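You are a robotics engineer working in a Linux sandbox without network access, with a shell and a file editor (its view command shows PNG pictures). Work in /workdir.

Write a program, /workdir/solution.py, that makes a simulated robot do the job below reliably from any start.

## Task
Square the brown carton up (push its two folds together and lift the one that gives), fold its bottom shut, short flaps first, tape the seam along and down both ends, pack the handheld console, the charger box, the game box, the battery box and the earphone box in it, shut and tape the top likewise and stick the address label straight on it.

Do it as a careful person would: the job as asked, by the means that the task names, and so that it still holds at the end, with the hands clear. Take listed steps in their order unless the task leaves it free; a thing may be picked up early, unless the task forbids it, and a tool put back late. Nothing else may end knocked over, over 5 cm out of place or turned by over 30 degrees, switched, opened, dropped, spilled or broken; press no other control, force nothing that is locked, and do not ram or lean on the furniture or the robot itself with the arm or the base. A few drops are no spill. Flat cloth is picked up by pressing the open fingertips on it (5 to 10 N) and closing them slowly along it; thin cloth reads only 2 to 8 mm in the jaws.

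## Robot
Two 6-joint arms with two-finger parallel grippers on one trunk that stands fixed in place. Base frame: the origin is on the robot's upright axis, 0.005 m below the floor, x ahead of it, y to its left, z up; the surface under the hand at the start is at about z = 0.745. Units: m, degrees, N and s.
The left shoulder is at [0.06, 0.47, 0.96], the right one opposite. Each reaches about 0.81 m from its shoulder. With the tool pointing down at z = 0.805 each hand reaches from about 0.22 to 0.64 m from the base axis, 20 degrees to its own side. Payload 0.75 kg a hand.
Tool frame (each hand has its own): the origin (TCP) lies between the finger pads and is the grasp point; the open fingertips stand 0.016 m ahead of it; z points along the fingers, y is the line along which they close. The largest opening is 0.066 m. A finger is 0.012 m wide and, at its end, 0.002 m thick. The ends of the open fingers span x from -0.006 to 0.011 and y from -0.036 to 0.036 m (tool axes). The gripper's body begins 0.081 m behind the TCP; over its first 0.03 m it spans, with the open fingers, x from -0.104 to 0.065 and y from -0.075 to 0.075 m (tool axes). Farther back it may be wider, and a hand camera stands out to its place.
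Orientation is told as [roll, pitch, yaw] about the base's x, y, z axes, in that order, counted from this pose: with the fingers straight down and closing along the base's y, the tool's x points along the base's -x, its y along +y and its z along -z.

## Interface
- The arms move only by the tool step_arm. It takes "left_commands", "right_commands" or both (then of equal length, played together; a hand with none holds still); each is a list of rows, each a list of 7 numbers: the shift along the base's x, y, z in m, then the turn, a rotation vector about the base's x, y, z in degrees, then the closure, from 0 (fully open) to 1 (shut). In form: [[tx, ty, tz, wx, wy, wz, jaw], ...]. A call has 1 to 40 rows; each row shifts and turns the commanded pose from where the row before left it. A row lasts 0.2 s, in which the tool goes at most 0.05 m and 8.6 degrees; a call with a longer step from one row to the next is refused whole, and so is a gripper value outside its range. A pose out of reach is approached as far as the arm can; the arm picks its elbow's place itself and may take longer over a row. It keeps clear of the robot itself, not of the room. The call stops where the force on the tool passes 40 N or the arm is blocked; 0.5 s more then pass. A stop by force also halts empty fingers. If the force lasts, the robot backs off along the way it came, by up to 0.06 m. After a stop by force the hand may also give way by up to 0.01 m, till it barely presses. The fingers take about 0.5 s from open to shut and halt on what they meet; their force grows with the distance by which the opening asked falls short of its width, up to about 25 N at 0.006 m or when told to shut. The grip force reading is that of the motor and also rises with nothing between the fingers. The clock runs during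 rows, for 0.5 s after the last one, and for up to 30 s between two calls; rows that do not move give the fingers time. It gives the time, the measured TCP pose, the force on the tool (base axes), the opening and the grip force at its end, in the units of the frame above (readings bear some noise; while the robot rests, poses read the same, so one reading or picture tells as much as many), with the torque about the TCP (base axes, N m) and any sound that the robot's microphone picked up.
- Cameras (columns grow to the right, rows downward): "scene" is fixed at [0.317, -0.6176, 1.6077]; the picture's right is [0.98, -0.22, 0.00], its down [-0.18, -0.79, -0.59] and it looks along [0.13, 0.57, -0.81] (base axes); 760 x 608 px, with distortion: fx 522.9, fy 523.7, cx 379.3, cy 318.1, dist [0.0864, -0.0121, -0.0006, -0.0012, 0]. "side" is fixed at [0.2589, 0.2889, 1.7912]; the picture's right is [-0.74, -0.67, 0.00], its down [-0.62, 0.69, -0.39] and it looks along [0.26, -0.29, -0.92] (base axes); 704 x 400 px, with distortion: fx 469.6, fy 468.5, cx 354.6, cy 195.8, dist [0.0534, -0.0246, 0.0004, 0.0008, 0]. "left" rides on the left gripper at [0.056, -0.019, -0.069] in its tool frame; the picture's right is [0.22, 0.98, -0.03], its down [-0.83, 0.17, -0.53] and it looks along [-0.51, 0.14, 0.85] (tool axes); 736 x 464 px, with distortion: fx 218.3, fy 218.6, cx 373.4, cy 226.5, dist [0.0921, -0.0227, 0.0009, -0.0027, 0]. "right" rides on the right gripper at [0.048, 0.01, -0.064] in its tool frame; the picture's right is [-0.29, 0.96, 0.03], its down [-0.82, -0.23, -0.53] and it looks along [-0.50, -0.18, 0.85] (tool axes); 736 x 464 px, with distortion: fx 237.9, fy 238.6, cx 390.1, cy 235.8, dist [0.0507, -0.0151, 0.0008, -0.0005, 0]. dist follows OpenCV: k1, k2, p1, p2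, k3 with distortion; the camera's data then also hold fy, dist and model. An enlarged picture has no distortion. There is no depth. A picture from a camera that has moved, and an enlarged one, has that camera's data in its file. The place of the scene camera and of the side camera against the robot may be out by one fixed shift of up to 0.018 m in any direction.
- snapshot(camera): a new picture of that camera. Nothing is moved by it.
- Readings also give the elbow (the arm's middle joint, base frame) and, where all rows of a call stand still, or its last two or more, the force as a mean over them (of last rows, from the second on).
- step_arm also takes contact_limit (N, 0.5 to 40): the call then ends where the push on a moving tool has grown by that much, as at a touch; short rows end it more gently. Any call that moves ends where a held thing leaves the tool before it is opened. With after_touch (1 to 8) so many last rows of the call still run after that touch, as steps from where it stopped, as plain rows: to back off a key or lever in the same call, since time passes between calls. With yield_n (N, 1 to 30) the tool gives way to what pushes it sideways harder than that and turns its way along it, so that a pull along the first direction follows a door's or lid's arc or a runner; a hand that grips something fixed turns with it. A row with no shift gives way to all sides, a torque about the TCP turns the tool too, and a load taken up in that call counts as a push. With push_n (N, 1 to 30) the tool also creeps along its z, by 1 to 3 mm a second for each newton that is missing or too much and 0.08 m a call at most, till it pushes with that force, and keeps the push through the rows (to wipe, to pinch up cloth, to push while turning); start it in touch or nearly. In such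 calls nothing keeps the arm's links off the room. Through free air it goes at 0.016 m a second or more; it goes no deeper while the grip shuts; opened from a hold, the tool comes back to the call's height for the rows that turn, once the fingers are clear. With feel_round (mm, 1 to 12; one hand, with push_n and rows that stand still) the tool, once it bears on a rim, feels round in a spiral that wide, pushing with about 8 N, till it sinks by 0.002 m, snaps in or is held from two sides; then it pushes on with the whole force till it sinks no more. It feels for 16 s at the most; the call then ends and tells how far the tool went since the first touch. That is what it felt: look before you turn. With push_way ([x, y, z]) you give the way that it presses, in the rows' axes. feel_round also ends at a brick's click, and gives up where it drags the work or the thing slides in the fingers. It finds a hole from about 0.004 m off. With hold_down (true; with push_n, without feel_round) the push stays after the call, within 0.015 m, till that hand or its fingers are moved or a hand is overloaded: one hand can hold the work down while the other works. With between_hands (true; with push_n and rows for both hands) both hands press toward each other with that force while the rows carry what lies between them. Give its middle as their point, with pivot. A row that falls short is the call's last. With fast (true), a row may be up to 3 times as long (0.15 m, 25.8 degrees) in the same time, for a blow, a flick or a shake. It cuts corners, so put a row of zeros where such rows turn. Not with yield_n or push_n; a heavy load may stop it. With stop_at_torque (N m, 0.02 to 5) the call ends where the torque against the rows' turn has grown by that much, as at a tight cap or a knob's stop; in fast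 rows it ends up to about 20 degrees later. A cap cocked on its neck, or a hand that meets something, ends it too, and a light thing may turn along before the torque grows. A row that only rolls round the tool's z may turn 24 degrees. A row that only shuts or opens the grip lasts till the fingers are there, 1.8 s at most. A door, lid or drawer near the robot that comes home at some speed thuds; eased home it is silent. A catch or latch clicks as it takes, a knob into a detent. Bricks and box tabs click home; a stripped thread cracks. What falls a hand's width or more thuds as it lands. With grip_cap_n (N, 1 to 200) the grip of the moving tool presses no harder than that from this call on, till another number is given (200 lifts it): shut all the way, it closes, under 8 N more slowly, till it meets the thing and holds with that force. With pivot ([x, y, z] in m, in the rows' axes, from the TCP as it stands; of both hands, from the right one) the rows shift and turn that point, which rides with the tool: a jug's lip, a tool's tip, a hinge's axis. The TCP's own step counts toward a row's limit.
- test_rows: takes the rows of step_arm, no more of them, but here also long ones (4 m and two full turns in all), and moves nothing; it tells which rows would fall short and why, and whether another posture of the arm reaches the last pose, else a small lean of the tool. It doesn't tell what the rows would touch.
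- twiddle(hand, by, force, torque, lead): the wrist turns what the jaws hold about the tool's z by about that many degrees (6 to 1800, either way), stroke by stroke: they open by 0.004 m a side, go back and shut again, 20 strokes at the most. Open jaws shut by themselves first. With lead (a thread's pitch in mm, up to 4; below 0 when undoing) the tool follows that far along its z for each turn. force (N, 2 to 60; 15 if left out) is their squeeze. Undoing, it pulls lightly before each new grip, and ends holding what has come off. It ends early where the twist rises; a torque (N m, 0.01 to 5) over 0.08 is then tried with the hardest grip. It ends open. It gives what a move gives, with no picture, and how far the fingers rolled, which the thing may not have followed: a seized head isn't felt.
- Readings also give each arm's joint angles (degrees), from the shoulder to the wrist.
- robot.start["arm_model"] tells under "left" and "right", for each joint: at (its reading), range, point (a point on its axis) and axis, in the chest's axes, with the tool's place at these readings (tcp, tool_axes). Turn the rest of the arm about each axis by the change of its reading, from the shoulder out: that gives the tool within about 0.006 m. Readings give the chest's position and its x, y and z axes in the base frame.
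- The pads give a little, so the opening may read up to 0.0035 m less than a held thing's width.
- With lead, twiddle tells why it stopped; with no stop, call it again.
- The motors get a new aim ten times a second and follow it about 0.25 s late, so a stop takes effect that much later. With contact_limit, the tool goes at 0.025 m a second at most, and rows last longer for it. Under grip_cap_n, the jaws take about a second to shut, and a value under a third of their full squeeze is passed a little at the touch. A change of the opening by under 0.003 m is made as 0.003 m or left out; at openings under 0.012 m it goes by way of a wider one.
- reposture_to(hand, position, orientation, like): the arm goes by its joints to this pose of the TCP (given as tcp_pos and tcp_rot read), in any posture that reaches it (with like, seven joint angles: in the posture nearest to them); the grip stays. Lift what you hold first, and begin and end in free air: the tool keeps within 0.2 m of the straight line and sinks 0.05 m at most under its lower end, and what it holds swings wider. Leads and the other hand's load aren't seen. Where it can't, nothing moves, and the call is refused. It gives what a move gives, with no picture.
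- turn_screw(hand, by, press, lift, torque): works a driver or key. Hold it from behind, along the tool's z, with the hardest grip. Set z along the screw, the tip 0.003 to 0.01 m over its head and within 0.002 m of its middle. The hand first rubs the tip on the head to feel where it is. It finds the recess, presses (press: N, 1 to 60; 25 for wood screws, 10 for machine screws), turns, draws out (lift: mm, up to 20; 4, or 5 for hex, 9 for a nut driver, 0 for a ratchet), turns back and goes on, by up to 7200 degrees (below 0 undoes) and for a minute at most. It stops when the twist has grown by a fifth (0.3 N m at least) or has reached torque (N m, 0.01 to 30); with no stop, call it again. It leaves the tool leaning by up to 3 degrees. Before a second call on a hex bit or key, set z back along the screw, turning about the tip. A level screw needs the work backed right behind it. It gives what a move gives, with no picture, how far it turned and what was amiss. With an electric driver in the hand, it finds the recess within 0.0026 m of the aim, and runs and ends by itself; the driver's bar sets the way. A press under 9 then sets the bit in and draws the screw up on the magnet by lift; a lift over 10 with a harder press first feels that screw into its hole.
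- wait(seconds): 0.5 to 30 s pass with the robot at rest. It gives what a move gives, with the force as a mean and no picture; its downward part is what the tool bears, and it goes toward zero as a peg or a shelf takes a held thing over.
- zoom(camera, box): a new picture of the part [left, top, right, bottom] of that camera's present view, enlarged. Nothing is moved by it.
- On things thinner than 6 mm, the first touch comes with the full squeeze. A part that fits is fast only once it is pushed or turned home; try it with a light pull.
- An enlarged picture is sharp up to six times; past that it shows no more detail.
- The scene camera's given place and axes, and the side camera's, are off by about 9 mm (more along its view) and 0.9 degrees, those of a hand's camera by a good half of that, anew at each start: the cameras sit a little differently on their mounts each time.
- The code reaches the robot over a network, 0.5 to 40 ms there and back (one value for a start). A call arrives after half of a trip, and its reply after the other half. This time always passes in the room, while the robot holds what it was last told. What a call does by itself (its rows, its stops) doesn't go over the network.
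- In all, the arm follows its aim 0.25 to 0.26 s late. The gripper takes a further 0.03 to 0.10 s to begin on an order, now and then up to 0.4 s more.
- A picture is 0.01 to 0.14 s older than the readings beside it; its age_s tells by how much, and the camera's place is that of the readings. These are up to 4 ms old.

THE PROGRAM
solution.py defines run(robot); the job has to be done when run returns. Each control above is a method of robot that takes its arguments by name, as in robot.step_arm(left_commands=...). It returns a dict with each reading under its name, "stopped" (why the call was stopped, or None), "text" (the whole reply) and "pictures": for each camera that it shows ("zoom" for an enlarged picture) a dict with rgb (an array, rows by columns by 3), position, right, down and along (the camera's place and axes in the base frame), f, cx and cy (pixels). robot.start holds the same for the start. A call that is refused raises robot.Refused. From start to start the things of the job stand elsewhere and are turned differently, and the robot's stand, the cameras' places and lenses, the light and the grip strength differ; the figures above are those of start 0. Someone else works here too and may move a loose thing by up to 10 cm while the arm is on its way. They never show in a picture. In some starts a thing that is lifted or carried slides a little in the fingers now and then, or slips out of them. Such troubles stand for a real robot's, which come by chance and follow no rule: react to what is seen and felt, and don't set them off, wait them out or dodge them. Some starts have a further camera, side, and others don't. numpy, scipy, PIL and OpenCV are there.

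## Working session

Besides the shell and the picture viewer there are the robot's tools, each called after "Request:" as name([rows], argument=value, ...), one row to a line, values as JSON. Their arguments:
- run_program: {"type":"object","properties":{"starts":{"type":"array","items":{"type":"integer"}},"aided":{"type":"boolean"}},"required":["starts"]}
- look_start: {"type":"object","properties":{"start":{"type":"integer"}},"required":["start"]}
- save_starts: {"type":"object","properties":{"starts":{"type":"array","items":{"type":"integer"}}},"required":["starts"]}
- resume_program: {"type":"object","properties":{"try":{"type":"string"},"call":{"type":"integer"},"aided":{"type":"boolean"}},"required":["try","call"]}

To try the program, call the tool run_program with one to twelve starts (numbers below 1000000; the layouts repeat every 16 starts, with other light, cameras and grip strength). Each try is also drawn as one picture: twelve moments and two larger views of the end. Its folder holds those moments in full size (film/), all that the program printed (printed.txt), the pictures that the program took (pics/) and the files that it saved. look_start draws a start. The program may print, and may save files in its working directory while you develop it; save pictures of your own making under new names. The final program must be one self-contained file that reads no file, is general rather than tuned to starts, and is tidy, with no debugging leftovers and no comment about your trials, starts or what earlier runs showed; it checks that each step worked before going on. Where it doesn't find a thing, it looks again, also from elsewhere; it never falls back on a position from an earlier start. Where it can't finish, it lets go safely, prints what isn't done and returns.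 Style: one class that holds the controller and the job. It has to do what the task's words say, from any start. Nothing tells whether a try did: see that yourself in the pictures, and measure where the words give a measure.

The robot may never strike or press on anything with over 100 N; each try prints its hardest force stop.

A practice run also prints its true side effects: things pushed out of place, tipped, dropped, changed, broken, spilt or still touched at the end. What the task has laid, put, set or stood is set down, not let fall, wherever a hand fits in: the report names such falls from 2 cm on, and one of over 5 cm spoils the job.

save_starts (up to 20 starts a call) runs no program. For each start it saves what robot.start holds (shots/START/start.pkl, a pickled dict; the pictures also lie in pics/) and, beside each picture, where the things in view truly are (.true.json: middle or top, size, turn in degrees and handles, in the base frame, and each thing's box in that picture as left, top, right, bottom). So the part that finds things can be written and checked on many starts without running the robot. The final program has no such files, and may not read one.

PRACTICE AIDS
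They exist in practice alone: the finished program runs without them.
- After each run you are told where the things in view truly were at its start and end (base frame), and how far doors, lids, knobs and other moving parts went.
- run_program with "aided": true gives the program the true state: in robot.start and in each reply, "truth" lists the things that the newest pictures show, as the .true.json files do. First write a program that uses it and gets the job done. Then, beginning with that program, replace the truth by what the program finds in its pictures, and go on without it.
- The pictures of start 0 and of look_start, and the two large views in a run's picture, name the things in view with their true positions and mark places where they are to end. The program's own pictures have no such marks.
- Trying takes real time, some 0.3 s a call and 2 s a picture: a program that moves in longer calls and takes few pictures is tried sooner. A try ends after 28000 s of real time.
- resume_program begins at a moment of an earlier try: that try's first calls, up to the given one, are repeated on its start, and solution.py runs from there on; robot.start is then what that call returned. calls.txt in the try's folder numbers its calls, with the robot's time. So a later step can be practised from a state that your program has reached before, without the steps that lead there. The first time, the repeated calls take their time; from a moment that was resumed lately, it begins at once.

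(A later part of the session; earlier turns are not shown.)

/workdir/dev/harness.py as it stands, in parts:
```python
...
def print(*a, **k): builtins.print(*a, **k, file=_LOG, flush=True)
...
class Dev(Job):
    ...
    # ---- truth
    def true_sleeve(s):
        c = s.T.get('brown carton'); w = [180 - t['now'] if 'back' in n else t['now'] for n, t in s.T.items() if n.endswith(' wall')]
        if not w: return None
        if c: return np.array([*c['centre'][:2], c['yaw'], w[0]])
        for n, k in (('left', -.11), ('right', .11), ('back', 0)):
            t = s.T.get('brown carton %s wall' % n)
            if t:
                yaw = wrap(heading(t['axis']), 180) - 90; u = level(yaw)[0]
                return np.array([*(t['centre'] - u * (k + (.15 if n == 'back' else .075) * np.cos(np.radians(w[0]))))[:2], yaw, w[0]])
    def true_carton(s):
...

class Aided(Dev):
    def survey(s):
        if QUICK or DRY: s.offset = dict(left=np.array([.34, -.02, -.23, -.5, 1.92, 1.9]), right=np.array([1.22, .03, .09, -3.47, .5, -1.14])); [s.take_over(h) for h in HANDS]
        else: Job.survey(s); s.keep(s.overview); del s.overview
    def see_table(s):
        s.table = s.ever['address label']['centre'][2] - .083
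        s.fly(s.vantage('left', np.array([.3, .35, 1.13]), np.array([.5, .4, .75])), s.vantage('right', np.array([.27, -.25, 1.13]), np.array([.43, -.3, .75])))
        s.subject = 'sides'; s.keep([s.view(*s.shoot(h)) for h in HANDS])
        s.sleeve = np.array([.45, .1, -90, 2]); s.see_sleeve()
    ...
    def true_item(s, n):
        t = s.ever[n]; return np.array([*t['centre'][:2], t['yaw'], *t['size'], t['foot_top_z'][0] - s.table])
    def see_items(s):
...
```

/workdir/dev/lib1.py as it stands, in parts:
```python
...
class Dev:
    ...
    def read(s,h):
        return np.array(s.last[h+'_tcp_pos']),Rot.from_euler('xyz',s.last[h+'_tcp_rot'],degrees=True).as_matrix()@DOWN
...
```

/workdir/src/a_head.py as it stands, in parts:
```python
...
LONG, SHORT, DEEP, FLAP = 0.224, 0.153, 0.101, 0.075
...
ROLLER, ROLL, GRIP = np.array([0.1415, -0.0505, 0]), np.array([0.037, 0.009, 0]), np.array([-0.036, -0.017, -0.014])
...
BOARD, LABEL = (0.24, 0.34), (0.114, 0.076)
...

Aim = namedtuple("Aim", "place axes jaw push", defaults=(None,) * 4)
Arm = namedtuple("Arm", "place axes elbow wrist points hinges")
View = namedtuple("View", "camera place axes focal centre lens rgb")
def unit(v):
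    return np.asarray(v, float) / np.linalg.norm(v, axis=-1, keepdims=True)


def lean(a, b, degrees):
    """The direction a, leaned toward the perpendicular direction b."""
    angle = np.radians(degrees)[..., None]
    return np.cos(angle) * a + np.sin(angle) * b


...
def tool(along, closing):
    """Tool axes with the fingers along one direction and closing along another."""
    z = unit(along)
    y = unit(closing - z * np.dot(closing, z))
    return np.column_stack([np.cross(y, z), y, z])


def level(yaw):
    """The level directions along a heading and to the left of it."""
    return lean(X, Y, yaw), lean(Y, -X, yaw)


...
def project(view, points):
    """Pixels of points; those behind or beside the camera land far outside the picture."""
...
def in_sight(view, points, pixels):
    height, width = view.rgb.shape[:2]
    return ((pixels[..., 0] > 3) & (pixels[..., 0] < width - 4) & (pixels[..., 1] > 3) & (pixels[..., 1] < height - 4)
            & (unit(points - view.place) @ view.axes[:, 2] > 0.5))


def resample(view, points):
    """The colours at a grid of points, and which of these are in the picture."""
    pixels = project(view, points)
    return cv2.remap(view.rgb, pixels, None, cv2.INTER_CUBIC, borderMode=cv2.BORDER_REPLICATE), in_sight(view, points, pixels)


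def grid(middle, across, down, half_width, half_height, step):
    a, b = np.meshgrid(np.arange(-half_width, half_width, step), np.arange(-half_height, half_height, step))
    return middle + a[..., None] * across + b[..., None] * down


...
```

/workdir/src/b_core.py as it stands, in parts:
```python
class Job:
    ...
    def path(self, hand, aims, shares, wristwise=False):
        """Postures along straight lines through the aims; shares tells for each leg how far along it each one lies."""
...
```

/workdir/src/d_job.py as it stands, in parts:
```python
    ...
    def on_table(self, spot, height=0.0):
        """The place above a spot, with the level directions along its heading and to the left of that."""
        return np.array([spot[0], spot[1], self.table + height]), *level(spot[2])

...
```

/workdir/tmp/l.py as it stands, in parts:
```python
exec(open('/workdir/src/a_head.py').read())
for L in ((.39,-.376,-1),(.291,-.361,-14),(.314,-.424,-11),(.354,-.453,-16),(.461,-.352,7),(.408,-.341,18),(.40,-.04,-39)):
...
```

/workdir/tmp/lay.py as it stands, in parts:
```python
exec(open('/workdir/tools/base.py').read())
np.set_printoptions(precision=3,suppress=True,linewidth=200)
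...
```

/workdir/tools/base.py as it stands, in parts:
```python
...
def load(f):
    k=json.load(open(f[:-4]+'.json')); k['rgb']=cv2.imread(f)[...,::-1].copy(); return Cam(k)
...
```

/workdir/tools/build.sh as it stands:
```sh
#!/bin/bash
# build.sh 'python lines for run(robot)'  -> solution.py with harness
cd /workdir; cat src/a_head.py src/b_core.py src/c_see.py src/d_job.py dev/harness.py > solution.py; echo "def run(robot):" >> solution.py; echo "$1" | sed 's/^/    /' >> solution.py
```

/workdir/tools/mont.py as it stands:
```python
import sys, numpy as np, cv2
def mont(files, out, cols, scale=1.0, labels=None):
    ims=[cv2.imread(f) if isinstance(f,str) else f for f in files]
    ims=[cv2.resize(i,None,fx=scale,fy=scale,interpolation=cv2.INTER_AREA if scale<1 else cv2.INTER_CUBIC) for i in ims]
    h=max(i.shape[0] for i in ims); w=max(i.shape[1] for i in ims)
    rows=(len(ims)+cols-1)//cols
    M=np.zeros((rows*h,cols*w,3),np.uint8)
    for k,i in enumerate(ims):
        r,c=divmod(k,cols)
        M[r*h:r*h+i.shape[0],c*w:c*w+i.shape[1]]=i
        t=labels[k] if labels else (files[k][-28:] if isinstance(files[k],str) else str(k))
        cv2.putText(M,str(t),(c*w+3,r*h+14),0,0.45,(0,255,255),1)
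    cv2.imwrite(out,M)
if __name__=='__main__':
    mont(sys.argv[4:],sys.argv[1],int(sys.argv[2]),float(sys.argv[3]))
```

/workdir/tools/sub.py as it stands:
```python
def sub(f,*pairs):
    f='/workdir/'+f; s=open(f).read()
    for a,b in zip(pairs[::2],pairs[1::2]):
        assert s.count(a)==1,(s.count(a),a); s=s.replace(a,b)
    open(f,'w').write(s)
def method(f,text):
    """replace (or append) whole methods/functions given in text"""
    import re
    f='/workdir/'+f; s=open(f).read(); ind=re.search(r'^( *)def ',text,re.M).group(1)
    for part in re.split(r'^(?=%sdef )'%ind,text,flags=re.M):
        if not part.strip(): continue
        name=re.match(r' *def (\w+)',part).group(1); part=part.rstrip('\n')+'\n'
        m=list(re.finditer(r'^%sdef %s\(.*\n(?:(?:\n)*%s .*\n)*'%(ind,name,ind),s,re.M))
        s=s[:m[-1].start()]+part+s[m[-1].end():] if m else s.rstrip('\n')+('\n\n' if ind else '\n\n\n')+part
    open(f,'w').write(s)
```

Request:
run_program(starts=[1,5,12,10], aided=true)

```text
start 1: the program ran to its end; ended at 207 s after 120 calls; force stops 0; side effects: none; picture: runs/072_start1/film.png
truly, at the start (base frame, m): brown carton middle [0.496, 0.059, 0.737], turned -115.0 degrees; handheld console middle [0.456, 0.378, 0.753], turned 21.0 degrees; brown carton inside top [0.456, 0.078, 0.813], turned -115.0 degrees; charger box middle [0.499, 0.296, 0.76], turned 163.0 degrees; game box middle [0.57, 0.385, 0.752], turned 83.0 degrees; battery box middle [0.623, 0.263, 0.753], turned 15.0 degrees; earphone box middle [0.651, 0.373, 0.756], turned 165.0 degrees; address label middle [0.408, -0.401, 0.818], turned -96.0 degrees; brown carton back bottom flap middle [0.352, -0.039, 0.746], turned to 0.0 degrees (shut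 90.0, open 0.0); brown carton right bottom flap middle [0.34, -0.072, 0.739], turned to -0.0 degrees (shut 90.0, open 0.0); brown carton back wall middle [0.432, -0.076, 0.746], turned to 178.0 degrees (shut 90.0, open 0.0); brown carton right wall middle [0.417, -0.108, 0.739], turned to 2.0 degrees (shut 90.0, open 0.0); black job board middle [0.568, 0.354, 0.739], turned -117.0 degrees; brown carton left bottom flap middle [0.434, 0.127, 0.743], turned to 0.0 degrees (shut 90.0, open 0.0); brown carton front bottom flap middle [0.416, 0.097, 0.737], turned to 0.0 degrees (shut 90.0, open 0.0); brown carton left wall middle [0.511, 0.091, 0.743], turned to 2.0 degrees (shut 90.0, open 0.0)
truly, at the end (base frame, m): brown carton middle [0.365, -0.073, 0.861], turned -46.0 degrees; handheld console middle [0.456, 0.378, 0.753], turned 21.0 degrees; brown carton inside top [0.421, -0.02, 0.906], turned -46.0 degrees; charger box middle [0.499, 0.296, 0.76], turned 163.0 degrees; game box middle [0.57, 0.385, 0.752], turned 83.0 degrees; battery box middle [0.623, 0.263, 0.753], turned 15.0 degrees; earphone box middle [0.651, 0.373, 0.756], turned 165.0 degrees; address label middle [0.408, -0.401, 0.818], turned -96.0 degrees; brown carton front bottom flap middle [0.365, -0.074, 0.95], turned to -1.4 degrees (shut 90.0, open 0.0); brown carton right bottom flap middle [0.475, -0.075, 0.912], turned to 84.5 degrees (shut 90.0, open 0.0); brown carton left bottom flap middle [0.371, 0.03, 0.912], turned to 84.2 degrees (shut 90.0, open 0.0); brown carton right wall middle [0.5, -0.103, 0.861], turned to 87.4 degrees (shut 90.0, open 0.0); brown carton left wall middle [0.346, 0.058, 0.861], turned to 87.4 degrees (shut 90.0, open 0.0); brown carton back bottom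 flap middle [0.481, 0.029, 0.95], turned to -1.3 degrees (shut 90.0, open 0.0); brown carton front top flap middle [0.366, -0.073, 0.773], turned to 0.6 degrees (shut 90.0, open 0.0); brown carton back wall middle [0.481, 0.028, 0.861], turned to 92.6 degrees (shut 90.0, open 0.0)
truly, parts that move: brown carton back bottom flap turns from 90 (shut) to 0 (open) degrees: 0 at the start, -2.8 to 1 on the way, -1.3 at the end; brown carton right bottom flap turns from 90 (shut) to 0 (open) degrees: -0 at the start, -0 to 140.8 on the way, 84.5 at the end; brown carton back wall turns from 90 (shut) to 0 (open) degrees: 178 at the start, 45 to 178 on the way, 92.6 at the end; brown carton right wall turns from 90 (shut) to 0 (open) degrees: 2 at the start, 2 to 135 on the way, 87.4 at the end; brown carton left bottom flap turns from 90 (shut) to 0 (open) degrees: 0 at the start, 0 to 140.6 on the way, 84.2 at the end; brown carton front bottom flap turns from 90 (shut) to 0 (open) degrees: 0 at the start, -1.4 to 0.1 on the way, -1.4 at the end; brown carton left wall turns from 90 (shut) to 0 (open) degrees: 2 at the start, 2 to 89.6 on the way, 87.4 at the end; brown carton right top flap turns from 90 (shut) to 0 (open) degrees: -0 at the start, -0 to -0 on the way, -0 at the end

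start 5: the program ran to its end; ended at 114 s after 78 calls; force stops 0; side effects: none; picture: runs/072_start5/film.png
truly, at the start (base frame, m): brown carton middle [0.47, 0.054, 0.746], turned -92.0 degrees; handheld console middle [0.485, 0.475, 0.762], turned 163.0 degrees; brown carton inside top [0.425, 0.055, 0.823], turned -92.0 degrees; charger box middle [0.451, 0.376, 0.769], turned 103.0 degrees; game box middle [0.564, 0.378, 0.761], turned 110.0 degrees; battery box middle [0.482, 0.258, 0.762], turned -174.0 degrees; earphone box middle [0.587, 0.277, 0.765], turned -155.0 degrees; address label middle [0.418, -0.393, 0.828], turned -88.0 degrees; brown carton back bottom flap middle [0.377, -0.093, 0.755], turned to 0.0 degrees (shut 90.0, open 0.0); brown carton right bottom flap middle [0.379, -0.128, 0.749], turned to -0.0 degrees (shut 90.0, open 0.0); brown carton front bottom flap middle [0.381, 0.057, 0.746], turned to 0.0 degrees (shut 90.0, open 0.0); brown carton back wall middle [0.465, -0.096, 0.755], turned to 178.0 degrees (shut 90.0, open 0.0); brown carton left bottom flap middle [0.386, 0.092, 0.753], turned to 0.0 degrees (shut 90.0, open 0.0); brown carton right wall middle [0.464, -0.131, 0.749], turned to 2.0 degrees (shut 90.0, open 0.0); brown carton left wall middle [0.471, 0.089, 0.753], turned to 2.0 degrees (shut 90.0, open 0.0); brown carton back top flap middle [0.554, -0.099, 0.755], turned to 0.0 degrees (shut 90.0, open 0.0)
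truly, at the end (base frame, m): brown carton middle [0.424, 0.097, 0.746], turned -98.0 degrees; handheld console middle [0.492, 0.496, 0.762], turned 161.0 degrees; brown carton inside top [0.38, 0.104, 0.823], turned -98.0 degrees; charger box middle [0.455, 0.398, 0.769], turned 101.0 degrees; game box middle [0.568, 0.396, 0.761], turned 108.0 degrees; battery box middle [0.481, 0.279, 0.762], turned -176.0 degrees; earphone box middle [0.586, 0.294, 0.765], turned -157.0 degrees; address label middle [0.418, -0.393, 0.828], turned -88.0 degrees; brown carton front bottom flap middle [0.336, 0.11, 0.746], turned to 0.0 degrees (shut 90.0, open 0.0); brown carton right wall middle [0.397, -0.086, 0.749], turned to 2.0 degrees (shut 90.0, open 0.0); brown carton left bottom flap middle [0.345, 0.144, 0.753], turned to 0.0 degrees (shut 90.0, open 0.0); red tape gun middle [0.472, -0.273, 0.781], turned 2.0 degrees; brown carton right top flap middle [0.481, -0.098, 0.749], turned to -0.0 degrees (shut 90.0, open 0.0); brown carton right bottom flap middle [0.313, -0.074, 0.749], turned to -0.0 degrees (shut 90.0, open 0.0); brown carton back bottom flap middle [0.314, -0.038, 0.755], turned to 0.1 degrees (shut 90.0, open 0.0); brown carton back wall middle [0.402, -0.051, 0.755], turned to 178.0 degrees (shut 90.0, open 0.0)
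truly, parts that move: brown carton back bottom flap turns from 90 (shut) to 0 (open) degrees: 0 at the start, 0 to 0.1 on the way, 0.1 at the end; brown carton right bottom flap turns from 90 (shut) to 0 (open) degrees: -0 at the start, -0 to -0 on the way, -0 at the end; brown carton front bottom flap turns from 90 (shut) to 0 (open) degrees: 0 at the start, 0 to 0 on the way, 0 at the end; brown carton back wall turns from 90 (shut) to 0 (open) degrees: 178 at the start, 178 to 178 on the way, 178 at the end; brown carton left bottom flap turns from 90 (shut) to 0 (open) degrees: 0 at the start, 0 to 0 on the way, 0 at the end; brown carton right wall turns from 90 (shut) to 0 (open) degrees: 2 at the start, 2 to 2 on the way, 2 at the end; brown carton left wall turns from 90 (shut) to 0 (open) degrees: 2 at the start, 2 to 2 on the way, 2 at the end; brown carton back top flap turns from 90 (shut) to 0 (open) degrees: 0 at the start, 0 to 0.1 on the way, 0.1 at the end

start 12: the program ran to its end; ended at 136 s after 82 calls; force stops 0; side effects: none; picture: runs/072_start12/film.png
truly, at the start (base frame, m): brown carton middle [0.41, 0.162, 0.746], turned -71.0 degrees; handheld console middle [0.452, 0.543, 0.762], turned -89.0 degrees; brown carton inside top [0.368, 0.148, 0.822], turned -71.0 degrees; charger box middle [0.362, 0.587, 0.768], turned -131.0 degrees; game box middle [0.354, 0.485, 0.76], turned 161.0 degrees; battery box middle [0.258, 0.606, 0.761], turned -165.0 degrees; earphone box middle [0.245, 0.484, 0.764], turned 23.0 degrees; address label middle [0.408, -0.341, 0.827], turned -72.0 degrees; brown carton back bottom flap middle [0.376, -0.008, 0.755], turned to 0.0 degrees (shut 90.0, open 0.0); brown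 carton right bottom flap middle [0.391, -0.04, 0.748], turned to -0.0 degrees (shut 90.0, open 0.0); brown carton back wall middle [0.46, 0.021, 0.755], turned to 178.0 degrees (shut 90.0, open 0.0); brown carton front bottom flap middle [0.326, 0.133, 0.746], turned to 0.0 degrees (shut 90.0, open 0.0); brown carton right wall middle [0.471, -0.012, 0.748], turned to 2.0 degrees (shut 90.0, open 0.0); brown carton left bottom flap middle [0.318, 0.168, 0.752], turned to 0.0 degrees (shut 90.0, open 0.0); brown carton left wall middle [0.399, 0.196, 0.752], turned to 2.0 degrees (shut 90.0, open 0.0); brown carton back top flap middle [0.543, 0.05, 0.755], turned to 0.0 degrees (shut 90.0, open 0.0)
truly, at the end (base frame, m): brown carton middle [0.467, 0.066, 0.746], turned -91.0 degrees; handheld console middle [0.452, 0.543, 0.762], turned -89.0 degrees; brown carton inside top [0.423, 0.067, 0.822], turned -91.0 degrees; charger box middle [0.362, 0.587, 0.768], turned -131.0 degrees; game box middle [0.354, 0.485, 0.76], turned 161.0 degrees; battery box middle [0.258, 0.606, 0.761], turned -165.0 degrees; earphone box middle [0.245, 0.484, 0.764], turned 23.0 degrees; address label middle [0.408, -0.341, 0.827], turned -72.0 degrees; brown carton back bottom flap middle [0.377, -0.058, 0.832], turned to 0.0 degrees (shut 90.0, open 0.0); brown carton right bottom flap middle [0.381, -0.106, 0.787], turned to -0.0 degrees (shut 90.0, open 0.0); brown carton back wall middle [0.466, -0.059, 0.832], turned to 146.4 degrees (shut 90.0, open 0.0); brown carton front bottom flap middle [0.378, 0.067, 0.746], turned to 0.3 degrees (shut 90.0, open 0.0); brown carton left bottom flap middle [0.383, 0.116, 0.791], turned to 0.0 degrees (shut 90.0, open 0.0); brown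 carton right wall middle [0.465, -0.107, 0.787], turned to 33.6 degrees (shut 90.0, open 0.0); brown carton left wall middle [0.468, 0.115, 0.791], turned to 33.6 degrees (shut 90.0, open 0.0); red tape gun middle [0.435, -0.206, 0.781], turned 7.0 degrees
truly, parts that move: brown carton back bottom flap turns from 90 (shut) to 0 (open) degrees: 0 at the start, 0 to 0 on the way, 0 at the end; brown carton right bottom flap turns from 90 (shut) to 0 (open) degrees: -0 at the start, -0 to -0 on the way, -0 at the end; brown carton back wall turns from 90 (shut) to 0 (open) degrees: 178 at the start, 97 to 178 on the way, 146.4 at the end; brown carton front bottom flap turns from 90 (shut) to 0 (open) degrees: 0 at the start, 0 to 0.5 on the way, 0.3 at the end; brown carton right wall turns from 90 (shut) to 0 (open) degrees: 2 at the start, 2 to 83 on the way, 33.6 at the end; brown carton left bottom flap turns from 90 (shut) to 0 (open) degrees: 0 at the start, 0 to 0 on the way, 0 at the end; brown carton left wall turns from 90 (shut) to 0 (open) degrees: 2 at the start, 2 to 83 on the way, 33.6 at the end; brown carton back top flap turns from 90 (shut) to 0 (open) degrees: 0 at the start, 0 to 0 on the way, 0 at the end

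start 10: the program ran to its end; ended at 72 s after 57 calls; force stops 0; side effects: none; picture: runs/072_start10/film.png
truly, at the start (base frame, m): handheld console middle [0.703, 0.54, 0.754], turned -83.0 degrees; brown carton inside top [0.438, 0.246, 0.815], turned -99.0 degrees; charger box middle [0.607, 0.56, 0.762], turned -162.0 degrees; game box middle [0.619, 0.462, 0.754], turned -46.0 degrees; battery box middle [0.524, 0.571, 0.755], turned 179.0 degrees; earphone box middle [0.496, 0.478, 0.758], turned 45.0 degrees; address label middle [0.409, -0.38, 0.82], turned -86.0 degrees; brown carton back bottom flap middle [0.372, 0.105, 0.748], turned to 0.0 degrees (shut 90.0, open 0.0); brown carton back wall middle [0.46, 0.092, 0.748], turned to 178.0 degrees (shut 90.0, open 0.0); brown carton front bottom flap middle [0.394, 0.253, 0.738], turned to 0.0 degrees (shut 90.0, open 0.0); brown carton back top flap middle [0.548, 0.078, 0.748], turned to 0.0 degrees (shut 90.0, open 0.0); brown carton left bottom flap middle [0.403, 0.287, 0.745], turned to 0.0 degrees (shut 90.0, open 0.0); brown carton left wall middle [0.487, 0.275, 0.745], turned to 2.0 degrees (shut 90.0, open 0.0); black job board middle [0.587, 0.506, 0.741], turned 84.0 degrees; red tape gun middle [0.466, -0.253, 0.774], turned 14.0 degrees; brown carton front top flap middle [0.57, 0.227, 0.738], turned to 0.0 degrees (shut 90.0, open 0.0)
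truly, at the end (base frame, m): brown carton middle [0.482, 0.24, 0.738], turned -99.0 degrees; handheld console middle [0.703, 0.54, 0.754], turned -83.0 degrees; brown carton inside top [0.438, 0.246, 0.815], turned -99.0 degrees; charger box middle [0.607, 0.56, 0.762], turned -162.0 degrees; game box middle [0.619, 0.462, 0.754], turned -46.0 degrees; battery box middle [0.524, 0.571, 0.755], turned 179.0 degrees; earphone box middle [0.496, 0.478, 0.758], turned 45.0 degrees; address label middle [0.409, -0.38, 0.82], turned -86.0 degrees; brown carton left bottom flap middle [0.403, 0.287, 0.745], turned to 0.0 degrees (shut 90.0, open 0.0); brown carton front bottom flap middle [0.394, 0.253, 0.738], turned to 0.0 degrees (shut 90.0, open 0.0); red tape gun middle [0.466, -0.253, 0.774], turned 14.0 degrees; brown carton back bottom flap middle [0.372, 0.105, 0.748], turned to 0.0 degrees (shut 90.0, open 0.0); brown carton left wall middle [0.487, 0.275, 0.745], turned to 2.0 degrees (shut 90.0, open 0.0); label feeder middle [0.434, -0.378, 0.782], turned -86.0 degrees; brown carton right bottom flap middle [0.371, 0.07, 0.741], turned to -0.0 degrees (shut 90.0, open 0.0); brown carton back wall middle [0.46, 0.092, 0.748], turned to 178.0 degrees (shut 90.0, open 0.0)
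truly, parts that move: brown carton back bottom flap turns from 90 (shut) to 0 (open) degrees: 0 at the start, 0 to 0 on the way, 0 at the end; brown carton back wall turns from 90 (shut) to 0 (open) degrees: 178 at the start, 178 to 178 on the way, 178 at the end; brown carton front bottom flap turns from 90 (shut) to 0 (open) degrees: 0 at the start, 0 to 0 on the way, 0 at the end; brown carton back top flap turns from 90 (shut) to 0 (open) degrees: 0 at the start, 0 to 0 on the way, 0 at the end; brown carton left bottom flap turns from 90 (shut) to 0 (open) degrees: 0 at the start, 0 to 0 on the way, 0 at the end; brown carton left wall turns from 90 (shut) to 0 (open) degrees: 2 at the start, 2 to 2 on the way, 2 at the end; brown carton front top flap turns from 90 (shut) to 0 (open) degrees: 0 at the start, 0 to 0 on the way, 0 at the end; brown carton left top flap turns from 90 (shut) to 0 (open) degrees: 0 at the start, 0 to 0 on the way, 0 at the end
```

```bash
cd /workdir; cat > tools/logs.sh <<'EOF'
#!/bin/bash
# logs.sh N [cols] [egrep -v pattern] : logs of the N newest runs
cd /workdir; for R in $(ls -d runs/* | sort | tail -$1); do echo "#### $R"; grep -Ev "${3:-^$}" $R/log.txt | sed 's/  */ /g' | cut -c1-${2:-200}; done
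EOF
chmod +x tools/logs.sh; tools/logs.sh 4 170 "^$|  item|adjust"
```

```text
#### runs/072_start1
== survey call 0 t 0 cpu 0
== table call 49 t 50 cpu 16
 sleeve [ 0.45 0.1 -90. 2. ] -> [ 0.496 0.059 -115. 2. ]
 boards [array([ 0.479, -0.35 , -96. ]), array([ 0.568, 0.354, -117. ])] [ 0.479 -0.289 -6. ] [0.24, 0.34, 0.008] [0.22, 0.101, 0.004]
== open call 57 t 72 cpu 16
 room [ 0.496 0.059 -115. ] [ 0.46 0.095 -94. ]
 sleeve [ 0.46 0.095 -94. 2. ] -> [ 0.461 0.092 -94. 2. ]
 room [ 0.461 0.092 -94. ] [ 0.461 0.092 -94. ]
 sleeve [ 0.468 0.065 -90. 32. ] -> [ 0.467 0.066 -90. 33.7 ]
== square call 77 t 107 cpu 17
 sleeve [ 0.467 0.066 -90. 90. ] -> [ 0.467 0.072 -88. 89.5 ]
== stand call 88 t 137 cpu 17
 carton [425, 55, -90, 0, 0, 0, 0, 0] -> [436, 60, -90, -3, 0, 0, -1, 0]
== short1 call 100 t 157 cpu 17
 carton [436, 60, -90, 0, 84, 84, -1, 0] -> [440, 58, -89, -1, 84, 85, -1, 0]
== slide1 call 112 t 192 cpu 18
 carton [420, -15, -39, -1, 84, 85, -1, 0] -> [423, -22, -46, -2, 84, 84, -1, -1]
== long1 call 120 t 207 cpu 18
 File "solution.py", line 642, in fold_long_flaps
 File "solution.py", line 367, in fly
 File "solution.py", line 362, in move
 File "solution.py", line 908, in play
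 File "solution.py", line 308, in play
RuntimeError: the left hand cannot get to [0.46 0.1 0.96]
 120 l [318, 216, 1064] err [-1, 0, 0] F [0, 1, -1] w 66 q3 95 r [335, -171, 1050] err [0, -1, -1] F [0, 0, -2] w 66 q3 83 backB=-1 backW=92 frontB=-1 leftB=84 leftW=87 r
#### runs/072_start10
== survey call 0 t 0 cpu 0
== table call 49 t 51 cpu 16
 sleeve [ 0.45 0.1 -90. 2. ] -> [ 0.482 0.24 -99. 2. ]
 boards [array([ 0.47 , -0.318, -86. ]), array([ 0.587, 0.506, 84. ])] [ 0.466 -0.253 14. ] [0.24, 0.34, 0.008] [0.22, 0.101, 0.004]
== open call 57 t 71 cpu 16
 room [ 0.482 0.24 -99. ] [ 0.46 0.125 -90. ]
 File "solution.py", line 537, in open_sleeve
 File "solution.py", line 518, in make_room
 File "solution.py", line 367, in fly
 File "solution.py", line 362, in move
 File "solution.py", line 908, in play
 File "solution.py", line 308, in play
RuntimeError: the right hand cannot get to [0.44 0.04 0.78]
 57 l [335, 240, 1045] err [0, 0, 1] F [1, 0, 0] w 66 q3 88 r [338, -175, 1049] err [0, 0, 1] F [0, -1, -1] w 66 q3 79 backW=178 leftW=2 C[482, 240, 738] -99/0
#### runs/072_start12
== survey call 0 t 0 cpu 0
== table call 49 t 52 cpu 18
 sleeve [ 0.45 0.1 -90. 2. ] -> [ 0.41 0.162 -71. 2. ]
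 boards [array([ 0.452, -0.266, -72. ]), array([ 0.349, 0.531, 93. ])] [ 0.435 -0.206 7. ] [0.24, 0.34, 0.008] [0.22, 0.101, 0.004]
== open call 57 t 74 cpu 18
 room [ 0.41 0.162 -71. ] [ 0.41 0.162 -71. ]
 sleeve [ 0.468 0.065 -90. 32. ] -> [ 0.467 0.065 -91. 34. ]
== square call 70 t 102 cpu 18
 sleeve [ 0.467 0.065 -91. 90. ] -> [ 0.467 0.066 -91. 33.6 ]
== stand call 81 t 131 cpu 18
 !! 82 None ["left hand out of reach, approached as far as the arm can: row 21 (row 21: the arm would meet the robot's body; short by 0.036 m and 0.0 degrees)"]
 File "solution.py", line 581, in stand_up
 File "solution.py", line 367, in fly
 File "solution.py", line 362, in move
 File "solution.py", line 908, in play
 File "solution.py", line 327, in play
RuntimeError: the arms were stopped: left hand out of reach, approached as far as the arm can: row 21 (row 21: the arm would meet the robot's body; short by 0.036 m and 0
 82 l [299, -44, 871] err [0, 0, 0] F [-2, 7, 2] w 53 q3 106 r [332, -167, 1057] err [-1, -1, -3] F [0, 0, -3] w 66 q3 86 backW=146 leftW=33 rightW=33 C[467, 66, 746] -91
#### runs/072_start5
== survey call 0 t 0 cpu 0
== table call 49 t 51 cpu 16
 sleeve [ 0.45 0.1 -90. 2. ] -> [ 0.47 0.054 -92. 2. ]
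 boards [array([ 0.481, -0.333, -88. ]), array([ 0.542, 0.367, -172. ])] [ 0.472 -0.273 2. ] [0.24, 0.34, 0.008] [0.22, 0.101, 0.004]
== open call 57 t 72 cpu 16
 room [ 0.47 0.054 -92. ] [ 0.42 0.065 -98. ]
 sleeve [ 0.42 0.065 -98. 2. ] -> [ 0.424 0.066 -97. 2. ]
 room [ 0.424 0.066 -97. ] [ 0.424 0.066 -97. ]
 sleeve [ 0.468 0.065 -90. 32. ] -> [ 0.424 0.097 -98. 2. ]
== square call 77 t 109 cpu 17
 !! 78 None ["left hand out of reach, approached as far as the arm can: row 22 (row 22: the arm would meet the robot's body; short by 0.006 m and 0.0 degrees)"]
 File "solution.py", line 560, in square_sleeve
 File "solution.py", line 367, in fly
 File "solution.py", line 362, in move
 File "solution.py", line 908, in play
 File "solution.py", line 327, in play
RuntimeError: the arms were stopped: left hand out of reach, approached as far as the arm can: row 22 (row 22: the arm would meet the robot's body; short by 0.006 m and 0
 78 l [277, 85, 820] err [0, 0, 0] F [-3, 4, -1] w 66 q3 117 r [385, -200, 767] err [0, 0, 0] F [1, 0, 0] w 66 q3 108 backW=178 rightW=2 C[424, 97, 746] -98/0
```

```bash
cd /workdir && ls runs/072_start12/film runs/072_start5/film | tr '\n' ' '; python3 tools/mont.py tmp/m.png 4 .6 $(ls runs/072_start5/film/* | sed -n '8,11p') $(ls runs/072_start12/film/* | sed -n '8,11p'); grep adjust runs/072*/log.txt | sed 's/  */ /g'
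```

```text
runs/072_start12/film: 00_0s.png 01_12s.png 02_18s.png 03_32s.png 04_50s.png 05_52s.png 06_77s.png 07_83s.png 08_98s.png 09_115s.png 10_123s.png 11_136s.png  runs/072_start5/film: 00_0s.png 01_5s.png 02_17s.png 03_25s.png 04_38s.png 05_50s.png 06_69s.png 07_75s.png 08_89s.png 09_98s.png 10_114s.png 11_114s.png runs/072_start1/log.txt:adjust {'left': 3735, 'right': 2220, 'scene': 543, 'side': 609} {'left': array([ 0.053, -0.39 , 0.571, -0.443, -0.006, 0.732]), 'right': array([-1.637, -0.06 , -0.114, 4.08 , 2.02 , -5.118])}
runs/072_start10/log.txt:adjust {'left': 3353, 'right': 2361, 'scene': 471, 'side': 652} {'left': array([ 0.996, -0.066, 0.496, -2.099, -0.198, -3.834]), 'right': array([ 0.509, 0.195, -0.007, -0.699, -0.617, 0.365])}
runs/072_start12/log.txt:adjust {'left': 3349, 'right': 1939, 'scene': 380, 'side': 805} {'left': array([0.393, 0.172, 0.265, 0.341, 0.233, 0.044]), 'right': array([ 0.355, 0.249, 0.221, 0.219, -2.073, -1.272])}
runs/072_start5/log.txt:adjust {'left': 2784, 'right': 1656, 'scene': 519, 'side': 582} {'left': array([-2.365, 0.424, -0.277, 5.913, -1.249, 1.184]), 'right': array([-0.791, 0.076, 0.134, 0.969, 0.373, 3.749])}
```

View /workdir/tmp/m.png

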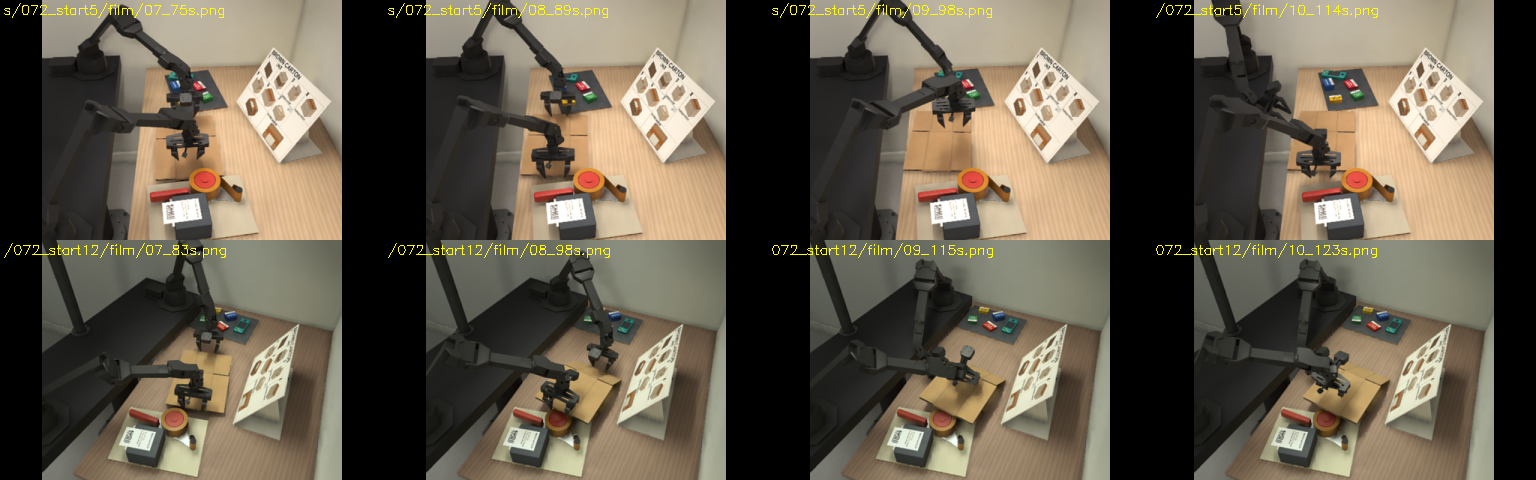

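```bash
cd /workdir
cat > src/a2_sight.py <<'EOF'
def facing_view(view, at, half):
    """The view as a lens without distortion would give it that looks straight at a place, with a pixel to each mm there."""
    axes = tool(at - view.place, view.axes[:, 1])
    rgb, seen = resample(view, grid(at, *axes.T[:2], half, half, 0.001))
    return View(view.camera, view.place, axes, (1000 * np.linalg.norm(at - view.place),) * 2, (1000 * half,) * 2, [0] * 4, rgb * seen[..., None])


def edge_fields(view):
    """For each of the blurs, how clearly an edge runs through each pixel, as a complex number at twice the edge's angle."""
    logs = np.log(cv2.GaussianBlur(view.rgb.astype(np.float32), None, 1) + 15)
    logs += 1.5 * (logs - logs.mean(2, keepdims=True))
    slope = cv2.Sobel(logs, -1, 0, 1) - 1j * cv2.Sobel(logs, -1, 1, 0)
    field = (slope ** 2).mean(2) / ((np.abs(slope) ** 2).mean(2) + FAINT ** 2)
    field *= cv2.erode(view.rgb.any(2).astype(np.uint8), np.ones((11, 11)), borderValue=0)
    field = np.dstack([field.real, field.imag])
    fields = {blur: np.hypot(blur, 1.5) / 1.5 * (cv2.GaussianBlur(field, None, blur) - cv2.blur(field, (6 * blur + 13,) * 2)) for blur in BLURS}
    return {blur: np.pad(field[1:-1, 1:-1] @ np.complex64([1, 1j]), 1) for blur, field in fields.items()}


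def unhidden(view, plates, points):
    """Which points no plate (a parallelogram, by its corners) hides from a view."""
    sides = np.stack([plates[:, 1] - plates[:, 0], plates[:, 3] - plates[:, 0], view.place - plates[:, 0]], 1)
    near = points + 0.012 * unit(view.place - points)
    local = np.einsum("...pi,pij->...pj", near[..., None, :] - plates[:, 0], np.linalg.pinv(sides))
    return ~((local[..., 2] < 0) & (np.abs(local[..., :2] / (1 - local[..., 2:]) - 0.5) < 0.49).all(-1)).any(-1)


def edges_of(plates):
    return np.stack([plates, np.roll(plates, -1, -2)], -2).reshape(len(plates), -1, 2, 3)


def fit(views, shape, guess, spread, count=3000):
    """The parameters of a shape under which its edges best match those in the views, and how well they do (0 to 1).

    The shape turns rows of parameters into line segments and the plates that hide them."""
    rng, guess, spread = np.random.default_rng(0), np.array(guess, float), np.array(spread, float)
    lines = shape(np.vstack([guess, guess + np.diag(spread) / 100]))[0]
    lever = 100 * np.abs(lines[1:] - lines[0]).max((1, 2, 3))
    middle, lengths = lines[0].mean((0, 1)), np.linalg.norm(lines[0, :, 1] - lines[0, :, 0], axis=1)
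    views = [facing_view(view, middle, round(np.linalg.norm(lines[0] - middle, axis=2).max() + spread[0] + 0.02, 2)) for view in views]
    fields = [edge_fields(view) for view in views]
    counts = np.ceil(200 * lengths / lengths.sum()).astype(int)
    line, share = np.repeat(np.arange(len(counts)), counts), np.float32(np.concatenate([(np.arange(n) + rng.uniform(0.2, 0.8)) / n for n in counts]))

    def scores(tries, blur):
        lines, plates = shape(tries)
        points = lines[0, line, 0] + share[:, None] * (lines[0, line, 1] - lines[0, line, 0])
        total, weight = 0, 0
        for view, field in zip(views, fields):
            shown = unhidden(view, plates[0], points)
            local = np.float32((lines - view.place) @ view.axes)
            ends = (local[..., 0] + 1j * local[..., 1]) * np.float32(view.focal[0]) / np.maximum(local[..., 2], 0.01)
            run = ends[..., 1] - ends[..., 0]
            pixels = ends[:, line[shown], 0] + share[shown] * run[:, line[shown]]
            row, column = (np.clip(part + np.float32(view.centre[0] + 0.5), 0, len(view.rgb) - 1).astype(np.int32) for part in (pixels.imag, pixels.real))
            total += (field[blur][row, column] * ((run.conj() / (np.abs(run) + 1e-3)) ** 2)[:, line[shown]]).real.sum(1)
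            weight += (shown & in_sight(view, points, project(view, points))).sum()
        return total / max(weight, 1)

    best = guess[None]
    tries = guess + spread * rng.uniform(-1, 1, (count, len(guess))) * np.minimum(rng.uniform(0, 6, (count, 1)), 1)
    for blur, step, keep in ROUNDS:
        tries = np.vstack([best, np.clip(tries, guess - spread, guess + spread)])
        score = scores(tries, blur)
        order = np.argsort(-score)
        cells = np.round((tries[order] - guess)[:, :3] / np.maximum(spread[:3], 1e-9) * lever[:3] / (step / 1000))
        best = tries[order[np.sort(np.unique(cells, axis=0, return_index=True)[1])[:keep]]]
        noise = rng.normal(size=(400, len(guess))) * (rng.random((400, len(guess))) < 3 / (len(guess) + 1))
        tries = best[np.arange(400) % len(best)] + noise * spread * np.minimum(step / 1000 / np.maximum(lever, 1e-9), 0.5)
    return best[0], score.max()


def placed(rows, points, height=0.0):
    """Points in a thing's own axes (one set for each row, or one for all) at the spots with which the rows begin."""
    axes = np.stack([*level(rows[:, 2]), np.tile(Z, (len(rows), 1))], 1)
    flat = np.reshape(points, (len(points), -1, 3)) @ axes + (rows[:, :3] * [1, 1, 0] + np.multiply.outer(height, Z))[:, None]
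    return flat.reshape(len(rows), *np.shape(points)[1:])


def swept(start, end, by):
    """The plates that segments sweep."""
    return np.stack(np.broadcast_arrays(start, end, end + by, start + by), -2)


def block(low, high):
    """The top and the sides of an upright block."""
    ring = np.array([[low[0], low[1], low[2]], [high[0], low[1], low[2]], [high[0], high[1], low[2]], [low[0], high[1], low[2]]], float)
    rise = (high[2] - low[2]) * Z
    return np.vstack([[ring + rise], swept(ring, np.roll(ring, -1, 0), rise)])


def circle(middle, radius, count=18):
    ring = middle + radius * level(np.linspace(0, 360, count + 1))[0]
    return np.stack([ring[:-1], ring[1:]], 1)


def sleeve_shape(rows):
    """The carton as it lies on one wall: x, y, heading, the angle of the side walls, and the table's height."""
    rise = 0.152 * lean(X, Z, rows[:, 3])[:, None] * np.array([[0], [0], [1], [1]])
    ring = LONG / 2 * np.outer([-1, 1, 1, -1], X) + rise + 0.003 * Z
    plates = placed(rows, swept(ring - 0.126 * Y, np.roll(ring, -1, 1) - 0.126 * Y, 0.252 * Y), rows[:, 4])
    return edges_of(plates), plates


def carton_shape(rows, table, rim):
    """The standing carton: x, y, heading, shear, and the angles of the near, far, left and right flap."""
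    along, across = np.tile(X, (len(rows), 1)), level(rows[:, 3])[1]
    ring = np.stack([a * (LONG / 2 + 0.001) * along + b * (SHORT / 2 + 0.002) * across for a, b in ((-1, -1), (-1, 1), (1, 1), (1, -1))], 1) + rim * Z
    start, end = ring[:, [0, 2, 1, 3]], ring[:, [1, 3, 2, 0]]
    hinge = unit(end - start)
    flaps = swept(start + 0.004 * hinge, end - 0.004 * hinge, FLAP * lean(Z, np.cross(hinge, Z), rows[:, 4:]))
    flaps[:, :2] -= 0.003 * Z
    plates = placed(rows, np.hstack([swept(start, end, -rim * Z), flaps]), table)
    return edges_of(plates), plates


def item_shape(rows, size, table):
    """An item: x, y, heading, its size as a share of the usual one, and the height of its foot."""
    plates = placed(rows, np.multiply.outer(rows[:, 3], block((-0.5, -0.5, 0), (0.5, 0.5, 1)) * size), table + rows[:, 4])
    return edges_of(plates), plates


def gun_body():
    """The gun's lines and plates in its own axes."""
    handle = block((-0.153, -0.027, -0.015), (-0.024, -0.007, 0.015))
    roll = circle(ROLL + 0.024 * Z, 0.054)
    lines = [edges_of(handle[None, :1])[0], edges_of(handle[None, :1])[0] - 0.03 * Z, roll, roll - 0.048 * Z, circle(ROLL + 0.024 * Z, 0.0375), *[circle(ROLLER + 0.026 * Z, 0.012, 10)] * 3]
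    return np.vstack(lines), np.vstack([handle, swept(roll[:, 0], roll[:, 1], -0.048 * Z)])


def feeder_body():
    """The lines and plates of the feeder with its label, in the label's axes."""
    label = block((-LABEL[0] / 2, -LABEL[1] / 2, 0), (LABEL[0] / 2, LABEL[1] / 2, 0))[:1]
    feeder = block((-0.026, -0.058, -0.075), (0.084, 0.058, -0.003))
    return edges_of(np.vstack([label, label, label, feeder[:1]])[None])[0], np.vstack([label, feeder])


def rigid_shape(body, rows):
    """A rigid body that lies level: x, y, heading and height."""
    return [placed(rows, part[None], rows[:, 3]) for part in body]


EOF
cat > tmp/ed.py <<'EOF'
exec(open('/workdir/tools/sub.py').read())
sub('src/a_head.py','''Aim = namedtuple("Aim"''','''# Fitting shapes to pictures: the contrast of a faint edge, and for each round the blur (mm), the step (mm) and the tries kept.
FAINT, BLURS = 0.2, (7, 3, 1)
ROUNDS = [(7, 8, 40), (7, 6, 30), (7, 5, 30), (3, 4, 20), (3, 3, 12), (3, 3, 8), (3, 2, 6), (1, 2, 4), (1, 1, 2), (1, 1, 1), (1, 0.5, 1), (1, 0.5, 1)]

Aim = namedtuple("Aim"''')
sub('tools/build.sh','src/a_head.py','src/a_head.py src/a2_sight.py')
EOF
python3 tmp/ed.py
cat > tools/looks.py <<'EOF'
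"""offline access to look_*.pkl"""
import pickle,glob,sys,time,os
from functools import partial
exec(open('/workdir/src/a_head.py').read()); exec(open('/workdir/src/a2_sight.py').read())
sys.path.insert(0,'/workdir/tools'); from mont import mont
np.set_printoptions(precision=3,suppress=True,linewidth=220); cv2.setNumThreads(1)
def r(v,k=1,n=0): return np.round(np.asarray(v,float)*k,n).astype(int if n==0 else float).tolist()
_h=open('/workdir/dev/harness.py').read(); exec('class Tr:\n'+_h[_h.index('    def true_sleeve'):_h.index('class Aided')]+'    def on_table(s,p): return [np.array([p[0],p[1],s.table])]')
def look(f):
    d=pickle.load(open(f,'rb')); d['views']=[View(*v[:-1],cv2.imdecode(v[-1],1)) for v in d['views']]; t=d['tr']=Tr(); t.__dict__.update(d['state']); t.T=d['truth']
    E=d['ever']; d['table']=t.table=d.get('table0') or (E['label feeder']['foot_top_z'][0]-.008 if 'label feeder' in E else E['address label']['centre'][2]-.083); d['name']=f.split('runs/')[1][:-4].replace('look_','').replace('_start','s'); return d
def drawn(views,lines,plates,half=.2,size=380):
    at=lines.mean((0,1)); out=[]
    for v in views:
        v=facing_view(v,at,half); k=size/len(v.rgb); im=cv2.resize(v.rgb[...,::-1],(size,size),interpolation=cv2.INTER_CUBIC)
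        P=np.vstack([np.linspace(a,b,2+int(np.linalg.norm(b-a)/half*25)) for a,b in lines]); P=P[unhidden(v,plates,P)]
        for p in project(v,P): cv2.circle(im,tuple(int(((c+.5)*k-.5)*8) for c in p),5,(0,255,0),-1,cv2.LINE_AA,3)
        out.append(im)
    return out
EOF
cat > tmp/p1.py <<'EOF'
exec(open('/workdir/tools/looks.py').read())
rng=np.random.default_rng(1); ims=[]
for f in sorted(glob.glob('/workdir/runs/*/look_*.pkl')):
    if not any(k in f for k in sys.argv[1].split(',')): continue
    d=look(f); t=d['tr']; t0=time.process_time()
    if d.get('half')==.22 and d['stage'] in('table','open','square'):
        T=np.r_[t.true_sleeve(),d['table']]; sh=sleeve_shape; K=[1e3,1e3,1,1,1e3]
        p,q=fit(d['views'],sh,T+rng.uniform(-1,1,5)*[.08,.08,20,5*(T[3]>5),.005],[.12,.12,30,12*(T[3]>5),.012])
    elif d.get('half')==.2:
        T=t.true_carton(); sh=partial(carton_shape,table=d['table'],rim=t.rim+(.002 if t.rim>.14 else 0)); K=[1e3,1e3,1,1,1,1,1,1]
        p,q=fit(d['views'],sh,T+rng.uniform(-1,1,8)*[.08,.08,20,4,5,5,5,5],[.12,.12,30,10,12,12,12,12])
    else: continue
    print(d['name'],len(d['views']),r(p-T,K,1),'q %.2f'%q,'t %.1f'%(time.process_time()-t0))
EOF
ls runs/*/look_*.pkl | cut -d/ -f2 | uniq -c | tr -s ' \n' ' '; python3 tmp/p1.py 072_,043_,047_,056_,059_,061_,063_,064_,067_,068_
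```

```text
 9 043_start9 3 045_start9 1 046_start9 2 047_start9 3 056_start9 2 059_start9 3 060_start9 3 061_start9 2 062_start9 1 063_start9 1 064_start9 10 065_start9 13 066_start9 14 067_start9 4 068_start9 1 069_start9 9 072_start1 3 072_start10 5 072_start12 5 072_start5 043s9/003_table 4 [-5.1, -4.1, 0.5, 0.0, 5.7] q 0.20 t 0.7
043s9/004_open 4 [-5.2, -4.0, 0.9, 0.0, 5.5] q 0.19 t 0.7
043s9/005_open 4 [-5.3, 1.7, 0.9, 1.6, -0.7] q 0.21 t 0.6
043s9/006_square 4 [-5.2, 2.8, -0.0, 1.8, -1.7] q 0.20 t 0.6
043s9/007_stand 4 [98.8, -147.1, -8.8, -1.5, 0.0, 13.4, -6.9, -14.2] q 0.05 t 0.8
043s9/008_short1 4 [-156.6, 118.4, -0.0, -0.2, -5.7, 0.7, -0.2, 0.7] q 0.15 t 0.7
043s9/009_slide1 4 [-157.2, 66.8, -0.1, 0.3, -0.3, 0.1, 0.2, 0.9] q 0.20 t 0.7
047s9/006_square 4 [33.4, 0.7, -0.9, 0.7, 1.1] q 0.18 t 0.5
047s9/007_stand 4 [-4.4, 1.7, 0.3, -0.3, 0.1, -3.3, -8.3, -0.9] q 0.22 t 0.7
056s9/008_short1 4 [-3.6, -0.0, 0.8, -0.3, 0.1, -1.4, -0.0, 2.6] q 0.29 t 0.6
056s9/009_slide1 4 [-4.0, 0.1, -0.5, 0.8, -1.4, 1.0, -6.5, 3.0] q 0.28 t 0.6
056s9/010_long1 4 [-3.7, 0.8, -0.3, 0.2, 8.3, 2.1, 0.3, -0.5] q 0.32 t 0.6
059s9/009_slide1 4 [-4.1, 0.2, -0.3, 0.4, -2.0, -0.1, -0.6, 2.1] q 0.28 t 0.6
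059s9/010_long1 4 [-3.6, -0.0, 0.0, -0.2, -3.0, 0.6, 0.8, -0.9] q 0.32 t 0.6
061s9/013_tape1 4 [-3.7, 0.2, -0.1, 0.0, -7.6, 4.4, -4.0, 13.0] q 0.31 t 0.6
063s9/015_flip 4 [-5.0, 0.6, 0.5, -0.3, 3.2, 1.5, -1.7, 3.4] q 0.23 t 0.6
064s9/016_splay 4 [-3.6, 1.2, -0.3, 0.7, 2.1, 0.5, 0.7, 2.2] q 0.29 t 0.6
067s9/027_pack 4 [-3.8, -0.1, -0.4, 0.7, 0.7, -15.9, 1.6, 2.4] q 0.25 t 0.6
067s9/028_short2 4 [-4.3, 0.4, 0.2, 0.3, 2.6, 0.5, 1.8, 2.9] q 0.33 t 0.6
067s9/029_slide3 4 [-4.2, -0.2, -0.1, 0.8, 0.1, 0.5, 1.7, 0.9] q 0.34 t 0.6
067s9/030_long2 4 [-3.9, 0.2, 0.4, 0.2, -1.2, 16.6, 0.1, 0.4] q 0.33 t 0.5
068s9/030_long2 4 [-3.8, 0.4, 0.2, 0.5, 10.9, 4.5, 0.3, 0.3] q 0.33 t 0.5
068s9/033_tape2 4 [-3.7, -0.5, -0.1, -0.2, 2.5, 3.0, 0.2, -4.0] q 0.29 t 0.5
072s1/003_table 4 [-6.5, -3.4, 0.1, 0.0, 5.0] q 0.16 t 0.7
072s1/004_open 4 [-4.4, -4.7, -0.2, 0.0, 5.0] q 0.15 t 0.7
072s1/005_open 4 [-5.1, 1.5, 0.6, 1.7, -1.2] q 0.24 t 0.6
072s1/006_square 4 [-3.2, 0.3, -0.2, 0.0, -0.7] q 0.30 t 0.5
072s1/007_stand 4 [-2.4, 1.2, -0.8, 0.3, 0.8, -0.8, 1.1, 2.3] q 0.19 t 0.7
072s1/008_short1 4 [-3.5, 0.5, -0.1, 0.2, 3.1, 0.3, -0.5, 1.3] q 0.24 t 0.6
072s1/009_slide1 4 [-4.3, 0.1, -0.5, -0.3, 4.0, 1.6, 0.0, 3.7] q 0.25 t 0.6
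072s10/003_table 4 [-1.5, 4.2, 1.1, 0.0, -1.0] q 0.13 t 0.7
072s12/003_table 4 [1.3, 0.3, 0.7, 0.0, 1.7] q 0.23 t 0.7
072s12/004_open 4 [1.0, 7.1, 0.7, 0.5, -3.2] q 0.31 t 0.6
072s12/005_square 4 [0.8, 7.5, 0.8, 0.5, -3.5] q 0.31 t 0.6
072s5/003_table 4 [-0.1, -5.3, 0.1, 0.0, 3.6] q 0.20 t 0.7
072s5/004_open 4 [0.7, 3.3, -0.5, 0.0, 3.6] q 0.16 t 0.6
072s5/005_open 4 [0.5, 1.1, -0.3, 0.0, 1.4] q 0.18 t 0.6
```

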